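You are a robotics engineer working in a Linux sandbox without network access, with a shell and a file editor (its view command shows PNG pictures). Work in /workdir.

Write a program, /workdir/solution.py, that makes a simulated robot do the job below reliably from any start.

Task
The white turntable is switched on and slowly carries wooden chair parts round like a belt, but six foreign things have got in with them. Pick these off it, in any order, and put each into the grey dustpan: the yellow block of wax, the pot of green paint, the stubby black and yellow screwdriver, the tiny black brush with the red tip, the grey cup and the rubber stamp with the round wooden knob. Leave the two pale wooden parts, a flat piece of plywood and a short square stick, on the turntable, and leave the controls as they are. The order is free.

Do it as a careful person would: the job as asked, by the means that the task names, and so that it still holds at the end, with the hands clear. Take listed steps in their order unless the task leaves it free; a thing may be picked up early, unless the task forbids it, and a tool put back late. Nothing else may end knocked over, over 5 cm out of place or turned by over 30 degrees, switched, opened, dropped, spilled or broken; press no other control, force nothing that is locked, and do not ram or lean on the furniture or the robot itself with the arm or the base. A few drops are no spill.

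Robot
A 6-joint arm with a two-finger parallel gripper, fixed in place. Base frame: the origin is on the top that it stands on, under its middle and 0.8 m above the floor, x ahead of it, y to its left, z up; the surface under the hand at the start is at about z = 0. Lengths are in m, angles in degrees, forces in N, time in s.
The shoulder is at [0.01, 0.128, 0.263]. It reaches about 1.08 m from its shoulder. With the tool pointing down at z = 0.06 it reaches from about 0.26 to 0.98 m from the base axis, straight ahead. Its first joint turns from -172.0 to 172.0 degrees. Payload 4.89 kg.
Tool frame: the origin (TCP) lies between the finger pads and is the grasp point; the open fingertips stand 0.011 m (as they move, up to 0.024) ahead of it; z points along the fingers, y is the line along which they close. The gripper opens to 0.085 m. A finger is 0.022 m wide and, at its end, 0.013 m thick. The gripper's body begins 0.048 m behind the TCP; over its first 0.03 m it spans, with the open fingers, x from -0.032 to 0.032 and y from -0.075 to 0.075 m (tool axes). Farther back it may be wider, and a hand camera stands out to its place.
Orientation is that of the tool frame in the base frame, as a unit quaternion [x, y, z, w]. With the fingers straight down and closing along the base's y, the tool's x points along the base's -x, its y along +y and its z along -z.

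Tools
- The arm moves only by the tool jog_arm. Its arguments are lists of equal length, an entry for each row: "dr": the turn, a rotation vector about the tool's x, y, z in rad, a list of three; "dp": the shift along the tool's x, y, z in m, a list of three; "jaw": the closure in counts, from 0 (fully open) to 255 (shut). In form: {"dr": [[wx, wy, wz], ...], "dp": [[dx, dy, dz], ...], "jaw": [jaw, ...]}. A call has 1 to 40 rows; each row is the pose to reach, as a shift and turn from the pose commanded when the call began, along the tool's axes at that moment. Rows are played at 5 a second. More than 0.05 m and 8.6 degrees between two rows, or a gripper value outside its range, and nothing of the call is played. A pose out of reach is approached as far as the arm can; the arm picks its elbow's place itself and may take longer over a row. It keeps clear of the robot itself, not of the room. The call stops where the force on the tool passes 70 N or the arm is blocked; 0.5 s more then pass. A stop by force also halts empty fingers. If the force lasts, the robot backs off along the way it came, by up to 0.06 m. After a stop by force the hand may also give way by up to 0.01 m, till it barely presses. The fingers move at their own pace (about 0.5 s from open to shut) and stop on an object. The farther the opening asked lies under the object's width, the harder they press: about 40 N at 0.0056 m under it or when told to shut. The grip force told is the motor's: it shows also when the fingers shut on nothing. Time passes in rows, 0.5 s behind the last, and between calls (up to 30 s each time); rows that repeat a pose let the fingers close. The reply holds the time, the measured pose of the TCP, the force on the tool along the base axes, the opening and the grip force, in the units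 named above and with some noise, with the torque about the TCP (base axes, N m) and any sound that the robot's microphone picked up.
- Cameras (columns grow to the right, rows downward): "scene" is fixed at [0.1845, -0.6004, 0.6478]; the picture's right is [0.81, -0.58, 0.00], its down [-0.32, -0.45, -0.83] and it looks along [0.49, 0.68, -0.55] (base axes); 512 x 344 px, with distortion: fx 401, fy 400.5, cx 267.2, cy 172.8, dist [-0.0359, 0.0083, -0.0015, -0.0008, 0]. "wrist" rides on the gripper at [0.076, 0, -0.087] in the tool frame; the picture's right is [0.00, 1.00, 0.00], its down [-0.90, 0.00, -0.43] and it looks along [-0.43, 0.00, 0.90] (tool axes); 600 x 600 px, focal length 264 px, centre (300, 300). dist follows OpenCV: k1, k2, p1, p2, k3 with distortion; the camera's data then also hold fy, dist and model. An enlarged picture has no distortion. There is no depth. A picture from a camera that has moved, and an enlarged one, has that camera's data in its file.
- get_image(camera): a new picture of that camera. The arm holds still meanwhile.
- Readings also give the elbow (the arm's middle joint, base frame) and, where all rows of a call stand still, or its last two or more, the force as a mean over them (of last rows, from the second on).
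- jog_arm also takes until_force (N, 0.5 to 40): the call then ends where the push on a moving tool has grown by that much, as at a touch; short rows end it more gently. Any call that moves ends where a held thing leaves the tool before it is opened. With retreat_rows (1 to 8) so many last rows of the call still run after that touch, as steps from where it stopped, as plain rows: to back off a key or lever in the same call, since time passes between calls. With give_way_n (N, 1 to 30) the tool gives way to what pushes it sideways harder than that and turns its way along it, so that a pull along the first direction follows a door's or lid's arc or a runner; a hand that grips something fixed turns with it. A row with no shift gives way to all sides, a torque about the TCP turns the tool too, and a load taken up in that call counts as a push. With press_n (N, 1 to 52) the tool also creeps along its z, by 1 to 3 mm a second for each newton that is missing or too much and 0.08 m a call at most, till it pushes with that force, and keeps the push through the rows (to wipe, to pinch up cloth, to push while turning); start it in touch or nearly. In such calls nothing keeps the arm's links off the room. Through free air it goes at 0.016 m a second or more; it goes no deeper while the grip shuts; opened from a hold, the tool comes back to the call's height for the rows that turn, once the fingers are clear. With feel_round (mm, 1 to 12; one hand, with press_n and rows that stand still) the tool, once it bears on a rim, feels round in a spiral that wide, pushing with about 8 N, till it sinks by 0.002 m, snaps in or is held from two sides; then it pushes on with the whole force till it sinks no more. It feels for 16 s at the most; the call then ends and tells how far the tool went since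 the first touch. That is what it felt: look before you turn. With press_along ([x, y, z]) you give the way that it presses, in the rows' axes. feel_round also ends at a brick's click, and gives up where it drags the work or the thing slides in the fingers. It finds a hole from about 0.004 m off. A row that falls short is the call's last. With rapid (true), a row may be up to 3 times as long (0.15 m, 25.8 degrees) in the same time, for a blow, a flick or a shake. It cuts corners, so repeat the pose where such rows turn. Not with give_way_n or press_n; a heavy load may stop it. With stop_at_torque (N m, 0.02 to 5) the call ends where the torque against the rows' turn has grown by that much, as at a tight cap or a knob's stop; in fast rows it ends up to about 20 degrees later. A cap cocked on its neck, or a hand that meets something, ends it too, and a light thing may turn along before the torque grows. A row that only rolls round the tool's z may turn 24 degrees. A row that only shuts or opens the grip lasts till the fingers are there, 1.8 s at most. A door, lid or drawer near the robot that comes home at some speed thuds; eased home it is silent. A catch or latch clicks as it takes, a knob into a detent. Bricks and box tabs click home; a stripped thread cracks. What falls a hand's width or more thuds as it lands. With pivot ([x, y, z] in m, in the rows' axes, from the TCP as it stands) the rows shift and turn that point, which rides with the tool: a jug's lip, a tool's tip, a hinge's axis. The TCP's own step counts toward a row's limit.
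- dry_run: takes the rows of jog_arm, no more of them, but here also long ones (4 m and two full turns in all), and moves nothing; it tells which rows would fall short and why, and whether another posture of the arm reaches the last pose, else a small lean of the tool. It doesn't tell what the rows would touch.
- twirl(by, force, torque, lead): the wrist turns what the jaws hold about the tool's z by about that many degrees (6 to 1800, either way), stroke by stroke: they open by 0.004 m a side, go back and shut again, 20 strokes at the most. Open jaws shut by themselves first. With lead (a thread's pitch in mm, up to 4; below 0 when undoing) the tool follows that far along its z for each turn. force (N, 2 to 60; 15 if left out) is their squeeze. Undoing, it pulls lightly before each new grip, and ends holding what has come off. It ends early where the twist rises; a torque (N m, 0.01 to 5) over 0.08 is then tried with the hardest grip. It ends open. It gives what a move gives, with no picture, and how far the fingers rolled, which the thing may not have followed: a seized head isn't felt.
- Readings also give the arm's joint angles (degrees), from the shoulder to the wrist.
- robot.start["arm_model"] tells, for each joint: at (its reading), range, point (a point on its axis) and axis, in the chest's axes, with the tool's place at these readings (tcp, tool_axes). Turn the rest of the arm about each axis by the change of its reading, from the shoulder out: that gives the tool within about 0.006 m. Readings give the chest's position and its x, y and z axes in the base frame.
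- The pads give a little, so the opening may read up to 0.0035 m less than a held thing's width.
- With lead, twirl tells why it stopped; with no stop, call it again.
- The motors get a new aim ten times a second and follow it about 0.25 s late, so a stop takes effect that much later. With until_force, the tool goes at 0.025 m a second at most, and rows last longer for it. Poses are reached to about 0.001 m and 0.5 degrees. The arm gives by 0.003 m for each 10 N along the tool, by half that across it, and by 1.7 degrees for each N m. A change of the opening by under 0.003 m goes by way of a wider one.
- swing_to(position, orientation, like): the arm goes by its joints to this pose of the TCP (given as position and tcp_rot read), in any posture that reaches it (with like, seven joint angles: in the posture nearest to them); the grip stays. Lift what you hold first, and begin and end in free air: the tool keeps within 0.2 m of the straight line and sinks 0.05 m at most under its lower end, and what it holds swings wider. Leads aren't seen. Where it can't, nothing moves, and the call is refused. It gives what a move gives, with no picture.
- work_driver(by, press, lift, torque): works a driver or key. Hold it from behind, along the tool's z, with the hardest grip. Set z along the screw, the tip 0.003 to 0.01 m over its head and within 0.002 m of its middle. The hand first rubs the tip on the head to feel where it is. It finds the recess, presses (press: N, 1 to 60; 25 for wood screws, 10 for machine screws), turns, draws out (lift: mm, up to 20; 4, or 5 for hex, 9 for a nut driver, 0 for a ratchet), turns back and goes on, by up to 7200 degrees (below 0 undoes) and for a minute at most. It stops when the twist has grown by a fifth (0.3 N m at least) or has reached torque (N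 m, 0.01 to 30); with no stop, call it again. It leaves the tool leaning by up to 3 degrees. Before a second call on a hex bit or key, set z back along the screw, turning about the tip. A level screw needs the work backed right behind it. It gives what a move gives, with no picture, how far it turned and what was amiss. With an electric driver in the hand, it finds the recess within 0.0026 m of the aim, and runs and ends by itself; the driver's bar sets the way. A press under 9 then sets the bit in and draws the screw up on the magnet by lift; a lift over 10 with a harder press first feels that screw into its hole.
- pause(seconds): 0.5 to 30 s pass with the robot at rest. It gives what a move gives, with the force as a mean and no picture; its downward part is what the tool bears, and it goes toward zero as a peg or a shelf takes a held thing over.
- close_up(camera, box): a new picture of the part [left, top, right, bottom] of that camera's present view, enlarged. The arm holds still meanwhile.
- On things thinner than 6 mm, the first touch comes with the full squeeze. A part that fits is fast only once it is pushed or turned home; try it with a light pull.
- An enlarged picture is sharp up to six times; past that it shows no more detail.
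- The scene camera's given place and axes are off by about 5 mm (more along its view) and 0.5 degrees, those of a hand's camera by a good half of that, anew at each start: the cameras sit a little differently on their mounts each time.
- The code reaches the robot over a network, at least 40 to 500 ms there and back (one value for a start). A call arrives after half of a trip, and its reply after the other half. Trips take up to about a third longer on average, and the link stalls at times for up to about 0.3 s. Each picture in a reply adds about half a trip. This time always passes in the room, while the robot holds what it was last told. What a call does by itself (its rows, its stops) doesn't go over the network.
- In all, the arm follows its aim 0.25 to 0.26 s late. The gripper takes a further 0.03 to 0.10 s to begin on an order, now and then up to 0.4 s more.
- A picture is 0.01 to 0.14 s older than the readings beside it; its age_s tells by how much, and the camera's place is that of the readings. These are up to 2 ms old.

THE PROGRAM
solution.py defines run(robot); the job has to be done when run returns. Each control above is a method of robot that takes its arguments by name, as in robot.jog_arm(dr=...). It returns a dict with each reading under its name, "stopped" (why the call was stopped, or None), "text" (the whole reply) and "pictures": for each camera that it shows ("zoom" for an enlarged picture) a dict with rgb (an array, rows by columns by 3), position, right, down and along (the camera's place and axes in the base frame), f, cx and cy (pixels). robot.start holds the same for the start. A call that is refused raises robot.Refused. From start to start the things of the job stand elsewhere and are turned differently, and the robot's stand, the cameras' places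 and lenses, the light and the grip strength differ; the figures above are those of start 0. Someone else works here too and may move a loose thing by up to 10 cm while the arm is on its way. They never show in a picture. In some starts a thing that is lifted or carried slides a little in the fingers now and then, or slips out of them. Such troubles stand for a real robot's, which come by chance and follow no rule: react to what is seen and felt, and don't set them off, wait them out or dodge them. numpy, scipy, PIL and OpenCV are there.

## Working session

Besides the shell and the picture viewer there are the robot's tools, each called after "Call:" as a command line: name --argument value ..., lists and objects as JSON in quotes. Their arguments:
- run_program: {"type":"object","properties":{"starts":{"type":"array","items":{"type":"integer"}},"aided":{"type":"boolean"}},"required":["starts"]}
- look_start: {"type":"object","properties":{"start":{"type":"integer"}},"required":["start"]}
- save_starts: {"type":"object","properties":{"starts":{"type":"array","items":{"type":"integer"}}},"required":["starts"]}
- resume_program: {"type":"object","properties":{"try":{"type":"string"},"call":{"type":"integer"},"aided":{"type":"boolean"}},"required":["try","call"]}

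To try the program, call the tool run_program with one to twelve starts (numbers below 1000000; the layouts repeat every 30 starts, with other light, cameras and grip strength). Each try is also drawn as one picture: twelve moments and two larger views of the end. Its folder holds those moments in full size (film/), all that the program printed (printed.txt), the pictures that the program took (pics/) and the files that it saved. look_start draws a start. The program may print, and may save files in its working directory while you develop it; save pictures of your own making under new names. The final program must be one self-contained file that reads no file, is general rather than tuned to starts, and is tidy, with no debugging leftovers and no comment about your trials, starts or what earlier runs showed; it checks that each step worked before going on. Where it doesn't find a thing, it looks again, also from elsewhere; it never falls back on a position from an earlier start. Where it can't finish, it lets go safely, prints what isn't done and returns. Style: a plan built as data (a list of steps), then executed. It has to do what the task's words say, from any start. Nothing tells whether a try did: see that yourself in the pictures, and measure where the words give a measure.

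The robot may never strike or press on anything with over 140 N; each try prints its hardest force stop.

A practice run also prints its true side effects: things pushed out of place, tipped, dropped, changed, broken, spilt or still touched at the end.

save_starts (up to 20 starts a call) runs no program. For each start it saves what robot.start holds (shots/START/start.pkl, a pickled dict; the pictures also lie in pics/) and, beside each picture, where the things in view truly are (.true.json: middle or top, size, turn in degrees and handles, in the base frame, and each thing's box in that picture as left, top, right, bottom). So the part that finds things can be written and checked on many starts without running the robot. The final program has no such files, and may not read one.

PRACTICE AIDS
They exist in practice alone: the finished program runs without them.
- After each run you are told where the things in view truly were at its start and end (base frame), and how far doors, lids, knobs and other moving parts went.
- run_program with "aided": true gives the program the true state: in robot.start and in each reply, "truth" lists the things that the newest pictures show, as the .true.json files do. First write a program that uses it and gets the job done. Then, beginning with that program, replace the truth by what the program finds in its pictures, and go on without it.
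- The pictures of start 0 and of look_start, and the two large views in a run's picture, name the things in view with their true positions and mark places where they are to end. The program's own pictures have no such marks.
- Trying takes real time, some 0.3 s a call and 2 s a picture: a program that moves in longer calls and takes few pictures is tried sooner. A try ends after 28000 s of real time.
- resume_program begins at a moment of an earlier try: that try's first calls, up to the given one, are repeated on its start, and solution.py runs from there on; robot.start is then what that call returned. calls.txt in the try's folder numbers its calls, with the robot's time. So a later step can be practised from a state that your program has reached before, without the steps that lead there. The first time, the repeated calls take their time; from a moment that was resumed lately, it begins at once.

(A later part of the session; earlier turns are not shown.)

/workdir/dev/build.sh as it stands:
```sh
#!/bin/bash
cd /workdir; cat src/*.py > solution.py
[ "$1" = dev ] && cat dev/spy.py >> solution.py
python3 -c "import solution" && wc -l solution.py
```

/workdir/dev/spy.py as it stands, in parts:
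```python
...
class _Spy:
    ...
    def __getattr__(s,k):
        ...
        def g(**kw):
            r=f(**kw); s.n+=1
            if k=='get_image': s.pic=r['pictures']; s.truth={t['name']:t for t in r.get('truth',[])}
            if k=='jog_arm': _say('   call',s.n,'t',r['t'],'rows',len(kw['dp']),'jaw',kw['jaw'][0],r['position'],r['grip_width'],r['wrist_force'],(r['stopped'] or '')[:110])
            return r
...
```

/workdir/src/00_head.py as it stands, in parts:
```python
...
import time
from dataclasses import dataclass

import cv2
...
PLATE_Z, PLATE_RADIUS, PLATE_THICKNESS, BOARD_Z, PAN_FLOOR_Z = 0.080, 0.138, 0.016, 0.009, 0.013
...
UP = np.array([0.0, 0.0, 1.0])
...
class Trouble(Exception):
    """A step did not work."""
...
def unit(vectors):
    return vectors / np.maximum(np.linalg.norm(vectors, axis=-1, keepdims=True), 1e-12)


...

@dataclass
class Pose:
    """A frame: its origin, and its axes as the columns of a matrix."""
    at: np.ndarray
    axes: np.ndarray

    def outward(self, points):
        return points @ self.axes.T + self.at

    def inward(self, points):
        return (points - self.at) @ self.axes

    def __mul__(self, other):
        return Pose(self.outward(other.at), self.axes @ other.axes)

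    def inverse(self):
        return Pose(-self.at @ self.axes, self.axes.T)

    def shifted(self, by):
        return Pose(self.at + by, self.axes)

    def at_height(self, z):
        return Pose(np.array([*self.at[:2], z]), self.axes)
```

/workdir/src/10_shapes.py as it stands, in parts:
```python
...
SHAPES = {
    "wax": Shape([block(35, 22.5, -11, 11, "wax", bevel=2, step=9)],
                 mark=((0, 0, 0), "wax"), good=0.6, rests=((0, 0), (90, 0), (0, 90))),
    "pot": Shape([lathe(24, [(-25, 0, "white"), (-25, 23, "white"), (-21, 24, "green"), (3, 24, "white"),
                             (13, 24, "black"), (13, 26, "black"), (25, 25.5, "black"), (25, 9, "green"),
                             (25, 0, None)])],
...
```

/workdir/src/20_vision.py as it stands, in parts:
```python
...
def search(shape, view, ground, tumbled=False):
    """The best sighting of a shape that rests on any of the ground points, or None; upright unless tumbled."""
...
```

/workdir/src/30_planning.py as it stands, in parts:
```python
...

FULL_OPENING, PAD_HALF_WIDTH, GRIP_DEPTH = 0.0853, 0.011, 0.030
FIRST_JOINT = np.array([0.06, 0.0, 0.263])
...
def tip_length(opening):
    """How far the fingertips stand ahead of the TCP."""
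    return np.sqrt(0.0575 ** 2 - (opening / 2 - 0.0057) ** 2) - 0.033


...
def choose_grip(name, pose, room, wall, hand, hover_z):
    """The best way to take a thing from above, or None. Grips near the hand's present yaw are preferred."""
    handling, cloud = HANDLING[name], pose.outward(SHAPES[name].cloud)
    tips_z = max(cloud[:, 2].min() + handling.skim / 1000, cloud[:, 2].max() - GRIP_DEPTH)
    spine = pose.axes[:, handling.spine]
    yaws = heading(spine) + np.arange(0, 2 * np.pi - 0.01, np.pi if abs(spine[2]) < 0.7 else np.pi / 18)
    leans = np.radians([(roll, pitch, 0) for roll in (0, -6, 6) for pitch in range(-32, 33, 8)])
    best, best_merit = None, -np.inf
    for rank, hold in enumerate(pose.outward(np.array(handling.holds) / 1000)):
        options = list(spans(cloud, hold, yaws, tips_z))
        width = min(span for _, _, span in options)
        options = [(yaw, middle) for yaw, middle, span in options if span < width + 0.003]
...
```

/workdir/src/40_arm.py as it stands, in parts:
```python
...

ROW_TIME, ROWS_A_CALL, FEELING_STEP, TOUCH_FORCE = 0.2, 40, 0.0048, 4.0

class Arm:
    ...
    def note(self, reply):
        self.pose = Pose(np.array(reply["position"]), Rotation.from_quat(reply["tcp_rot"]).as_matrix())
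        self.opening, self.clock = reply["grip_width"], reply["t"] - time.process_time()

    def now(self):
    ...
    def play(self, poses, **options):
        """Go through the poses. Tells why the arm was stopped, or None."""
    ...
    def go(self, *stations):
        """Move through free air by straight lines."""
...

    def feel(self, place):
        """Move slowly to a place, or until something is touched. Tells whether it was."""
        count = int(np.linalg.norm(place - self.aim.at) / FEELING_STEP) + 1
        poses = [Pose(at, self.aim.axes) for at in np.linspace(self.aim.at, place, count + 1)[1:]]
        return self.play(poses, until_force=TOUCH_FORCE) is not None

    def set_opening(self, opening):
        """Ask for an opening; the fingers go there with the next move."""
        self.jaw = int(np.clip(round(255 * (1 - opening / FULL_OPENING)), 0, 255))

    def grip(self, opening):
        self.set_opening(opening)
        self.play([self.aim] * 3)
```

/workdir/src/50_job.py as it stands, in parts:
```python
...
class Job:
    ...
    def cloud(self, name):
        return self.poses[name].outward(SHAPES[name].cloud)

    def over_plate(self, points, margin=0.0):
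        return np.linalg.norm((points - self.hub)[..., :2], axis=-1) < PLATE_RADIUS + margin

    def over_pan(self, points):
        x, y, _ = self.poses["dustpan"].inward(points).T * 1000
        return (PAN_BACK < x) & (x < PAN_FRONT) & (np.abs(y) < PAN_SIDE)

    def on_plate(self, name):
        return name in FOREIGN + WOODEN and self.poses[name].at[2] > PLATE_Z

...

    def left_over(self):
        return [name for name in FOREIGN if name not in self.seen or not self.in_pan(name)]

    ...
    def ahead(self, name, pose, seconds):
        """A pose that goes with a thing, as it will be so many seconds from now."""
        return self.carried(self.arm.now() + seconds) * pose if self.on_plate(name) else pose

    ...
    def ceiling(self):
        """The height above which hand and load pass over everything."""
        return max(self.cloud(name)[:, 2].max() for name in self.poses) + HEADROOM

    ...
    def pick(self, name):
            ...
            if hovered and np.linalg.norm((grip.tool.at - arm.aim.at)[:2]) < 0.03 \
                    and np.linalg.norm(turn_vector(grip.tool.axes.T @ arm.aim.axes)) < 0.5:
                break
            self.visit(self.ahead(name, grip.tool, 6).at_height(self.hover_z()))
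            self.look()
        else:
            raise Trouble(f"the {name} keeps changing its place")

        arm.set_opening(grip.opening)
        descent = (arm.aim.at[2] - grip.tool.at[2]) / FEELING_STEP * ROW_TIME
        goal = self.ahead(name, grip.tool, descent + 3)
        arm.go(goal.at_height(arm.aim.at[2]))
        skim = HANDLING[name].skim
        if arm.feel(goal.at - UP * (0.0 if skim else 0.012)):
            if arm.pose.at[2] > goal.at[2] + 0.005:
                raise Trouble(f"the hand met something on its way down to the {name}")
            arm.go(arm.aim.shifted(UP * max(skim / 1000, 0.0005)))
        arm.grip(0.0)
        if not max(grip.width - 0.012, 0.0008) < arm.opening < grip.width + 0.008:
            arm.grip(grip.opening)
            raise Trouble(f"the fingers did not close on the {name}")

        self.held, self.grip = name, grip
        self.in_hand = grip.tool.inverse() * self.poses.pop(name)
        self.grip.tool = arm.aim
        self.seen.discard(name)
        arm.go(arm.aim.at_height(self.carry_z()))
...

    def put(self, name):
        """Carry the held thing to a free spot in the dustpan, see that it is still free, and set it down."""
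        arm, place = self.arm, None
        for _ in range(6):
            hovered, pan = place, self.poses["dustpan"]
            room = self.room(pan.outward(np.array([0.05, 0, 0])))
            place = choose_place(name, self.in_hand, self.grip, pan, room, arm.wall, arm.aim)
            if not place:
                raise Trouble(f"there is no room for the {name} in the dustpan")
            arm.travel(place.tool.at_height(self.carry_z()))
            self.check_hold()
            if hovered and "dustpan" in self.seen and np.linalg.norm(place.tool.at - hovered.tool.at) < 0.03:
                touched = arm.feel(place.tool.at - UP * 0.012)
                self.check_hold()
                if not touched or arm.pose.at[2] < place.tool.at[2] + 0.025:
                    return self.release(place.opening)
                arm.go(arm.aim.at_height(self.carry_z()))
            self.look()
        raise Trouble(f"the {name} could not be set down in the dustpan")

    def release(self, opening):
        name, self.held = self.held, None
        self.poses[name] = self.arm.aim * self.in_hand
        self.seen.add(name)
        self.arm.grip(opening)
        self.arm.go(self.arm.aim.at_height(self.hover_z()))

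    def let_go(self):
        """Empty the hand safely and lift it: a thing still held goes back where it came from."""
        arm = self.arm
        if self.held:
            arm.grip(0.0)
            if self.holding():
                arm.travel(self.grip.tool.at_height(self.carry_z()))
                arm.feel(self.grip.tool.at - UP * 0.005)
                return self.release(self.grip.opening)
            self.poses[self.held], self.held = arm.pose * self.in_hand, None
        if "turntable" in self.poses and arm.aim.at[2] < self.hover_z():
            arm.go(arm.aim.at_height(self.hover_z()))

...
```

View /workdir/runs/008_start60/film.png

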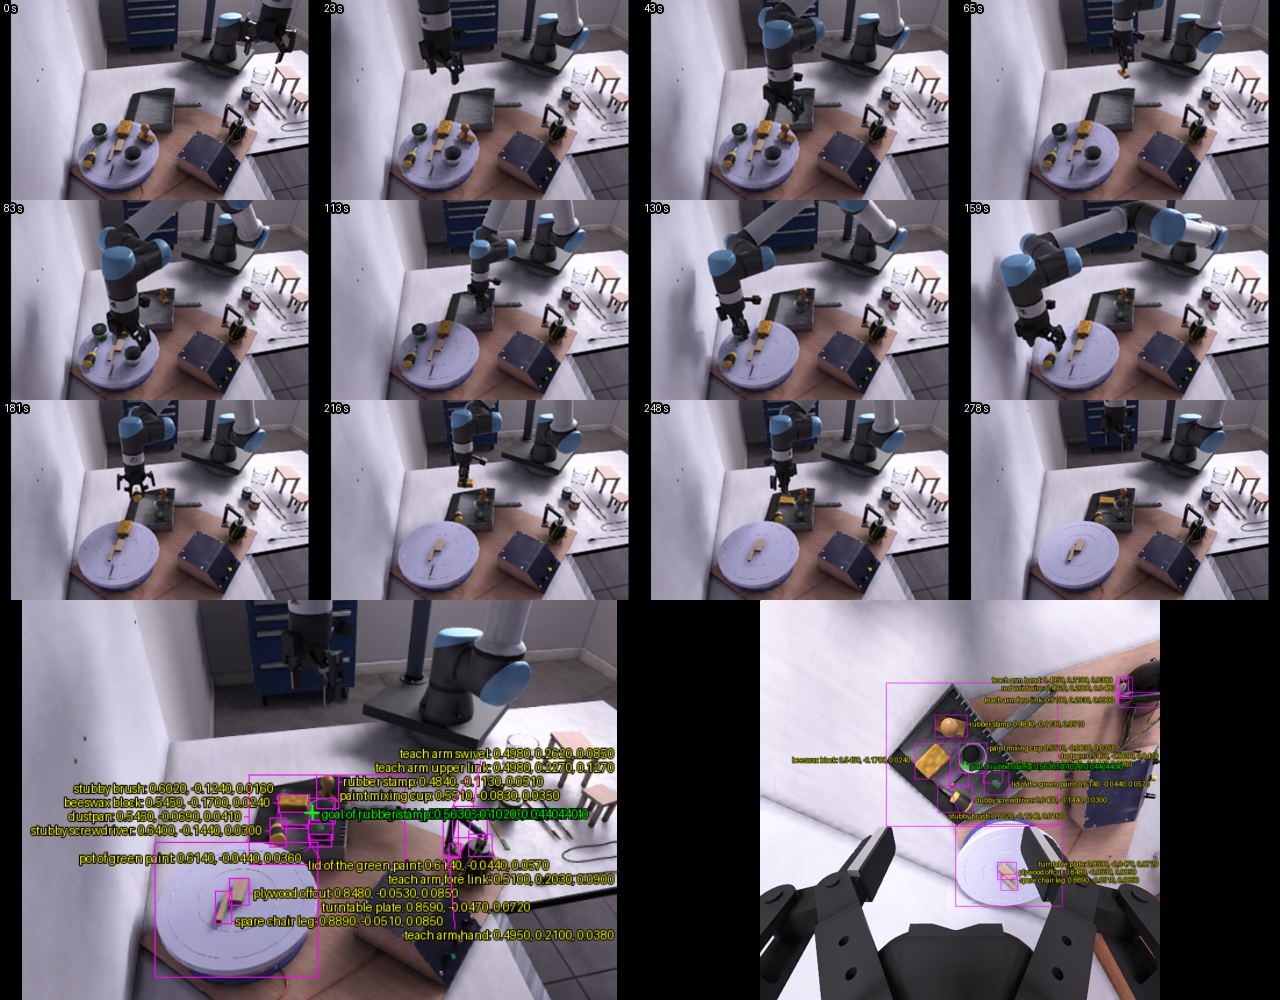

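```bash
cd /workdir && cat > solution.py <<'EOF'
def run(robot):
    Z=[0,0,0]
    def j(jaw,dz=0,n=3):
        r=robot.jog_arm(dr=[Z]*n,dp=[[0,0,dz*(k+1)/n] for k in range(n)],jaw=[jaw]*n)
        print(jaw,round(85.3*(1-jaw/255),1),r['position'],r['grip_width'],r['gripper_force'],r['wrist_force'],r['stopped'],r.get('sound'),[l for l in r['text'].split('\n') if 'sound' in l or 'hear' in l])
    j(11,-0.010)
    for jaw in (68,71,74,76,78,80,82): j(jaw)
    j(82,-0.05); j(82,0.05); j(11)
EOF
sed -n 22,28p runs/008_start60/calls.txt | cut -c1-150
```

```text
22 82.7 s jog_arm
23 82.9 s get_image
24 87.0 s jog_arm
25 90.7 s jog_arm
26 92.5 s jog_arm
27 94.4 s jog_arm
28 100.6 s jog_arm
```

Call:
resume_program --try "008_start60" --call 25

```text
start 60: the program ran to its end; ended at 105 s after 11 calls; force stops 0; side effects: none; picture: runs/009_start60/film.png
truly, at the start (base frame, m): beeswax block middle [0.779, -0.089, 0.091], turned -152.0 degrees; dustpan middle [0.545, -0.069, 0.041], turned -61.0 degrees; pot of green paint middle [0.855, -0.137, 0.103], turned -152.0 degrees; stubby screwdriver middle [0.935, -0.096, 0.096], turned -152.0 degrees; stubby brush middle [0.938, -0.006, 0.082], turned -152.0 degrees; paint mixing cup middle [0.87, 0.029, 0.103], turned 20.0 degrees; rubber stamp middle [0.77, 0.005, 0.119], turned 94.0 degrees; teach arm upper link middle [0.498, 0.227, 0.127], turned to -0.0 degrees (shut 0.0, open 60.0); teach arm swivel middle [0.498, 0.262, 0.085], turned to -0.0 degrees (shut 0.0, open -45.0); teach arm fore link middle [0.51, 0.203, 0.09], turned to 0.0 degrees (shut 0.0, open 100.0); yellow signal wire middle [0.55, 0.255, 0.068]; green signal wire middle [0.548, 0.262, 0.063]; grey signal wire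 middle [0.555, 0.254, 0.064]; sleeved lead middle [0.535, 0.28, 0.053]; white potentiometer lead middle [0.525, 0.284, 0.045]; red potentiometer lead middle [0.537, 0.267, 0.037]
truly, at the end (base frame, m): beeswax block middle [0.779, -0.089, 0.091], turned -152.0 degrees; dustpan middle [0.545, -0.069, 0.041], turned -60.0 degrees; pot of green paint middle [0.855, -0.137, 0.103], turned -152.0 degrees; stubby screwdriver middle [0.935, -0.096, 0.096], turned -152.0 degrees; stubby brush middle [0.938, -0.006, 0.082], turned -152.0 degrees; paint mixing cup middle [0.87, 0.03, 0.103], turned 20.0 degrees; rubber stamp middle [0.484, -0.113, 0.051], turned 65.0 degrees; spare chair leg middle [0.889, -0.051, 0.085], turned -152.0 degrees; turntable plate middle [0.859, -0.047, 0.072], turned to -17.3 degrees (shut 0.0, open 90.0); plywood offcut middle [0.848, -0.053, 0.085], turned -152.0 degrees; servo lead middle [0.879, 0.142, 0.011]; lid of the green paint middle [0.855, -0.137, 0.124], turned -152.0 degrees; turntable knob middle [0.733, 0.304, 0.04], turned to 25.0 degrees (shut -135.0, open 135.0); yellow play button middle [0.69, 0.305, 0.039], slid to -0.0 (shut 0.0, open 0.001); grey signal wire middle [0.555, 0.254, 0.064]; yellow signal wire middle [0.55, 0.255, 0.068]
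truly, parts that move: teach arm upper link turns from 0 (shut) to 60 (open) degrees: -0 at the start, -0 to -0 on the way, -0 at the end; teach arm swivel turns from 0 (shut) to -45 (open) degrees: -0 at the start, -0 to -0 on the way, -0 at the end; teach arm fore link turns from 0 (shut) to 100 (open) degrees: 0 at the start, 0 to 0 on the way, 0 at the end; turntable plate turns from 0 (shut) to 90 (open) degrees: -17.2 at the start, -17.3 to -17.2 on the way, -17.3 at the end; teach arm hand turns from 0 (shut) to 110 (open) degrees: 0 at the start, 0 to 0 on the way, 0 at the end; turntable knob turns from -135 (shut) to 135 (open) degrees: 25 at the start, 25 to 25 on the way, 25 at the end; yellow play button slides from 0 (shut) to 1 (open) mm: -0 at the start, -0 to -0 on the way, -0 at the end
11 81.6 [0.8698, 0.0293, 0.1252] 0.0811 0.0 [0.3, 0.7, -0.2] None None []
68 62.6 [0.8697, 0.0294, 0.1251] 0.0624 0.1 [0.7, 0.0, 0.6] None None []
71 61.5 [0.8697, 0.0294, 0.1251] 0.0624 0.0 [0.2, 0.5, 0.3] None None []
74 60.5 [0.8697, 0.0294, 0.1251] 0.061 0.1 [0.9, 0.7, 0.0] None None []
76 59.9 [0.8697, 0.0294, 0.1251] 0.0603 0.1 [-0.7, 1.6, -0.6] None None []
78 59.2 [0.8697, 0.0294, 0.1251] 0.0603 0.1 [0.8, 0.7, 0.5] None None []
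80 58.5 [0.8698, 0.0294, 0.1255] 0.0595 2.1 [0.0, -0.3, -0.7] stopped in row 3: the held thing left the tool; the commanded pose is now the measured one None []
82 57.9 [0.8698, 0.0294, 0.1256] 0.0593 4.6 [0.4, 0.2, 0.3] None None []
82 57.9 [0.8703, 0.0298, 0.175] 0.0593 4.1 [0.2, -0.6, -0.4] None None []
82 57.9 [0.8699, 0.0298, 0.1264] 0.0593 4.1 [0.2, 0.0, 0.2] None None []
11 81.6 [0.8699, 0.0298, 0.1259] 0.0816 0.1 [0.8, -0.3, 0.6] None None []
```

```bash
cd /workdir && cat > solution.py <<'EOF'
def run(robot):
    Z=[0,0,0]
    def j(jaw,dz=0,n=3):
        r=robot.jog_arm(dr=[Z]*n,dp=[[0,0,dz*(k+1)/n] for k in range(n)],jaw=[jaw]*n)
        if jaw>60: print(jaw,round(85.3*(1-jaw/255),1),r['grip_width'],r['gripper_force'],r['stopped'],r['text'].split('\n')[12:])
    j(11,-0.010)
    for jaw in (83,86,89,92,95,98,104,115,255): j(60); j(jaw)
    j(11)
EOF
```

```text
(no output)
```

Call:
resume_program --try "008_start60" --call 25

```text
start 60: the program ran to its end; ended at 122 s after 20 calls; force stops 0; side effects: mixing cup broken; picture: runs/010_start60/film.png
truly, at the start (base frame, m): beeswax block middle [0.779, -0.089, 0.091], turned -152.0 degrees; dustpan middle [0.545, -0.069, 0.041], turned -61.0 degrees; pot of green paint middle [0.855, -0.137, 0.103], turned -152.0 degrees; stubby screwdriver middle [0.935, -0.096, 0.096], turned -152.0 degrees; stubby brush middle [0.938, -0.006, 0.082], turned -152.0 degrees; paint mixing cup middle [0.87, 0.029, 0.103], turned 20.0 degrees; rubber stamp middle [0.77, 0.005, 0.119], turned 94.0 degrees; teach arm upper link middle [0.498, 0.227, 0.127], turned to -0.0 degrees (shut 0.0, open 60.0); teach arm swivel middle [0.498, 0.262, 0.085], turned to -0.0 degrees (shut 0.0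, open -45.0); teach arm fore link middle [0.51, 0.203, 0.09], turned to 0.0 degrees (shut 0.0, open 100.0); yellow signal wire middle [0.55, 0.255, 0.068]; green signal wire middle [0.548, 0.262, 0.063]; grey signal wire middle [0.555, 0.254, 0.064]; sleeved lead middle [0.535, 0.28, 0.053]; white potentiometer lead middle [0.525, 0.284, 0.045]; red potentiometer lead middle [0.537, 0.267, 0.037]
truly, at the end (base frame, m): beeswax block middle [0.779, -0.089, 0.091], turned -152.0 degrees; dustpan middle [0.545, -0.069, 0.041], turned -60.0 degrees; pot of green paint middle [0.855, -0.137, 0.103], turned -152.0 degrees; stubby screwdriver middle [0.935, -0.096, 0.096], turned -152.0 degrees; stubby brush middle [0.938, -0.006, 0.082], turned -152.0 degrees; paint mixing cup middle [0.87, 0.029, 0.103], turned 22.0 degrees; rubber stamp middle [0.484, -0.113, 0.051], turned 65.0 degrees; spare chair leg middle [0.889, -0.051, 0.085], turned -152.0 degrees; turntable plate middle [0.859, -0.047, 0.072], turned to -17.3 degrees (shut 0.0, open 90.0); plywood offcut middle [0.848, -0.053, 0.085], turned -152.0 degrees; servo lead middle [0.879, 0.142, 0.011]; lid of the green paint middle [0.855, -0.137, 0.124], turned -152.0 degrees; turntable knob middle [0.733, 0.304, 0.04], turned to 25.0 degrees (shut -135.0, open 135.0); yellow play button middle [0.69, 0.305, 0.039], slid to -0.0 (shut 0.0, open 0.001); grey signal wire middle [0.555, 0.254, 0.064]; yellow signal wire middle [0.55, 0.255, 0.068]
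truly, parts that move: teach arm upper link turns from 0 (shut) to 60 (open) degrees: -0 at the start, -0 to -0 on the way, -0 at the end; teach arm swivel turns from 0 (shut) to -45 (open) degrees: -0 at the start, -0 to -0 on the way, -0 at the end; teach arm fore link turns from 0 (shut) to 100 (open) degrees: 0 at the start, 0 to 0 on the way, 0 at the end; turntable plate turns from 0 (shut) to 90 (open) degrees: -17.3 at the start, -17.4 to -17.2 on the way, -17.3 at the end; turntable knob turns from -135 (shut) to 135 (open) degrees: 25 at the start, 25 to 25 on the way, 25 at the end; yellow play button slides from 0 (shut) to 1 (open) mm: -0 at the start, -0 to -0 on the way, -0 at the end
83 57.5 0.0592 3.6 None ['chest axes: [[1.0, 0.0, 0.0], [0.0, 1.0, 0.0], [0.0, 0.0, 1.0]]']
86 56.5 0.0587 5.8 None ['chest axes: [[1.0, 0.0, 0.0], [0.0, 1.0, 0.0], [0.0, 0.0, 1.0]]']
89 55.5 0.0584 7.7 None ['chest axes: [[1.0, 0.0, 0.0], [0.0, 1.0, 0.0], [0.0, 0.0, 1.0]]']
92 54.5 0.0581 10.5 None ['chest axes: [[1.0, 0.0, 0.0], [0.0, 1.0, 0.0], [0.0, 0.0, 1.0]]']
95 53.5 0.0572 11.8 None ['chest axes: [[1.0, 0.0, 0.0], [0.0, 1.0, 0.0], [0.0, 0.0, 1.0]]']
98 52.5 0.0572 15.4 None ['chest axes: [[1.0, 0.0, 0.0], [0.0, 1.0, 0.0], [0.0, 0.0, 1.0]]']
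104 50.5 0.0567 19.3 None ['chest axes: [[1.0, 0.0, 0.0001], [0.0, 1.0, 0.0], [-0.0001, 0.0, 1.0]]']
115 46.8 0.054 20.6 None ['chest axes: [[1.0, 0.0, 0.0001], [0.0, 1.0, 0.0], [-0.0001, 0.0, 1.0]]']
255 0.0 0.051 29.3 None ['chest axes: [[1.0, 0.0, 0.0001], [0.0, 1.0, 0.0], [-0.0001, 0.0, 1.0]]', 'heard: crack']
```

```bash
cd /workdir && python3 - <<'EOF'
def sub(f,a,b):
    s=open(f).read(); assert s.count(a)==1,(f,a,s.count(a)); open(f,'w').write(s.replace(a,b))
f='src/10_shapes.py'
s=open(f).read()
s=s[:s.index('@dataclass\nclass Handling')]+'''@dataclass
class Handling:
    """How a thing is taken and where it goes, in mm."""
    holds: tuple      # spots to grip, the best first
    spine: int        # its own axis that the fingers close across
    depth: float      # how far the fingertips go down from its top, at most
    skim: float       # how far they stay above its foot, at least
    squeeze: float    # how far under its width the fingers are told to close; little for what can crack
    berth: tuple      # its usual place in the dustpan


HANDLING = {
    "stamp": Handling(((0, 0, 22),), spine=2, depth=32, skim=4, squeeze=10, berth=(10, -88)),
    "cup": Handling(((0, 0, 0),), spine=2, depth=23, skim=4, squeeze=4.5, berth=(10, 0)),
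    "pot": Handling(((0, 0, 0),), spine=2, depth=26, skim=4, squeeze=8, berth=(6, 80)),
    "screwdriver": Handling(((-25, 0, 0), (-32, 0, 0), (-18, 0, 0)),
                            spine=0, depth=34, skim=2, squeeze=11, berth=(92, 60)),
    "wax": Handling(((0, 0, 0), (10, 0, 0), (-10, 0, 0)), spine=0, depth=30, skim=4, squeeze=8, berth=(92, -50)),
    "brush": Handling(tuple((x, 0, 0) for x in (0, -8, 8, -16, 16, -24)),
                      spine=0, depth=30, skim=0, squeeze=8, berth=(55, 20)),
}
'''
open(f,'w').write(s)
f='src/30_planning.py'
sub(f,'FULL_OPENING, PAD_HALF_WIDTH, GRIP_DEPTH = 0.0853, 0.011, 0.030','FULL_OPENING, PAD_HALF_WIDTH = 0.0853, 0.011')
sub(f,'cloud[:, 2].max() - GRIP_DEPTH)','cloud[:, 2].max() - handling.depth / 1000)')
f='src/40_arm.py'
sub(f,'''ROW_TIME, ROWS_A_CALL, FEELING_STEP, TOUCH_FORCE = 0.2, 40, 0.0048, 4.0''','''ROW_TIME, ROWS_A_CALL, FEELING_STEP, TOUCH_FORCE, HOLDING_FORCE = 0.2, 40, 0.0048, 4.0, 2.0''')
sub(f,'''        self.opening, self.clock = reply["grip_width"], reply["t"] - time.process_time()
''','''        self.opening, self.grip_force = reply["grip_width"], reply["gripper_force"]
        self.clock = reply["t"] - time.process_time()

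    def holding(self):
        return self.grip_force > HOLDING_FORCE and self.opening > 0.001
''')
sub(f,'''    def feel(self, place):
        """Move slowly to a place, or until something is touched. Tells whether it was."""
        count = int(np.linalg.norm(place - self.aim.at) / FEELING_STEP) + 1
        poses = [Pose(at, self.aim.axes) for at in np.linspace(self.aim.at, place, count + 1)[1:]]
        return self.play(poses, until_force=TOUCH_FORCE) is not None
''','''    def feel(self, place):
        """Move slowly to a place, at the end more slowly, or until something is touched. Tells whether it was."""
        way = self.aim.at - place
        left, poses = np.linalg.norm(way), []
        while left > 0:
            left = max(left - (FEELING_STEP if left > 0.025 else FEELING_STEP / 2), 0)
            poses.append(Pose(place + unit(way) * left, self.aim.axes))
        return self.play(poses, until_force=TOUCH_FORCE) is not None
''')
f='src/50_job.py'
sub(f,'''    def left_over(self):''','''    def settle(self, name, pose):
        """Note that a thing that left the hand in this pose rests on what is under it."""
        support = PLATE_Z if self.over_plate(pose.at) else PAN_FLOOR_Z if self.over_pan(pose.at) else BOARD_Z
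        self.poses[name] = pose.shifted(UP * (support - pose.outward(SHAPES[name].cloud)[:, 2].min()))

    def left_over(self):''')
s=open(f).read()
a=s.index('        arm.set_opening(grip.opening)\n'); b=s.index('    def put(self, name):')
s=s[:a]+'''        self.reach_round(name, grip)
        self.close_on(name, grip)
        self.held, self.in_hand = name, grip.tool.inverse() * self.poses.pop(name)
        self.grip = replace(grip, tool=arm.aim)
        self.seen.discard(name)
        arm.go(arm.aim.at_height(self.carry_z()))
        self.check_hold()

    def reach_round(self, name, grip):
        """Lower the open fingers round a thing, feeling for its support where they must come close to that."""
        arm, skim = self.arm, HANDLING[name].skim / 1000
        arm.set_opening(grip.opening)
        goal = self.ahead(name, grip.tool, (arm.aim.at[2] - grip.tool.at[2]) / FEELING_STEP * ROW_TIME + 4)
        arm.go(goal.at_height(arm.aim.at[2]))
        low = goal.at[2] - tip_length(grip.width) < self.cloud(name)[:, 2].min() + 0.01
        beyond = 0.016 if low and not (skim and self.on_plate(name)) else 0.0
        if arm.feel(goal.at - UP * beyond):
            if arm.pose.at[2] > goal.at[2] + 0.005:
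                raise Trouble(f"the hand met something on its way down to the {name}")
            arm.go(arm.aim.shifted(UP * (skim + 0.0005)))

    def close_on(self, name, grip):
        """Close the fingers until they press well on the thing."""
        for further in (0.0, 0.003, 0.006):
            self.arm.grip(grip.width - HANDLING[name].squeeze / 1000 - further)
            if self.arm.grip_force > 2 * HOLDING_FORCE:
                break
        if not self.arm.holding() or self.arm.opening > grip.width + 0.008:
            self.arm.grip(grip.opening)
            raise Trouble(f"the fingers did not close on the {name}")

    def carry_z(self):
        foot = (self.grip.tool * self.in_hand).outward(SHAPES[self.held].cloud)[:, 2].min()
        return self.ceiling() + self.grip.tool.at[2] - foot

    def check_hold(self):
        if not self.arm.holding():
            raise Trouble(f"the {self.held} slipped out of the fingers")

'''+s[b:]
open(f,'w').write(s)
sub(f,'''        self.poses[name] = self.arm.aim * self.in_hand
''','''        self.settle(name, self.arm.aim * self.in_hand)
''')
sub(f,'''            arm.grip(0.0)
            if self.holding():''','''            arm.note(self.robot.pause(seconds=0.5))
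            if arm.holding():''')
sub(f,'''            self.poses[self.held], self.held = arm.pose * self.in_hand, None
''','''            self.settle(self.held, arm.pose * self.in_hand)
            self.held = None
''')
sub('src/00_head.py','from dataclasses import dataclass\n','from dataclasses import dataclass, replace\n')
sub('dev/spy.py',"r['grip_width'],r['wrist_force'],(r['stopped'] or '')[:110])","r['grip_width'],r['gripper_force'],(r['stopped'] or '')[:70],*[l for l in r['text'].split('\\n') if 'heard' in l])")
EOF
dev/build.sh dev
cat > dev/summ.py <<'EOF'
import sys,glob,re
for d in sorted(glob.glob(f'/workdir/runs/{sys.argv[1]}_*'),key=lambda d:int(d.split('start')[1])):
    L=open(d+'/log.txt').read().split('\n'); out=[]; g=None; gaps=[]
    for i,l in enumerate(L):
        if 'choose_grip' in l or 'choose_place' in l: g=l
        if 'jaw' in l and g and 'rows 3' in l: pass
        if l.startswith(('put','pick','survey','let_go')) and g and i and not L[i-1].startswith('   choose'):
            m=re.search(r'choose_(\w)\w+ (\w+) .*gap ([\d.]+)',g); gaps.append(m and f'{m[2][:2]}{m[1]}{float(m[3]):.0f}'); g=None
        if '!!' in l or 'heard' in l or 'left the tool' in l: out.append(f'     {i}: '+l.strip()[:170])
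        if '  look' in l:
            m=re.findall(r'(\w+\?\S*(?: *-?\d+\]\S*)?|\w+\S*(?: *-?\d+ *-?\d*\]\S*)? MOVED \d+)',l)
            big=[x for x in re.findall(r'(\w+)\[ *(-?\d+) +(-?\d+)\]\(',l) if max(abs(int(x[1])),abs(int(x[2])))>5]
            if m or big: out.append(f'     {i}: look {l.split()[1]} '+' '.join(m)+' '+' '.join(f'{a}:{b},{c}' for a,b,c in big))
    print(d.split('/')[-1],[l.strip()[:70] for l in L if 'spin' in l],*gaps); print(*out,sep='\n') if out else None
EOF
```

```text
1141 solution.py
```

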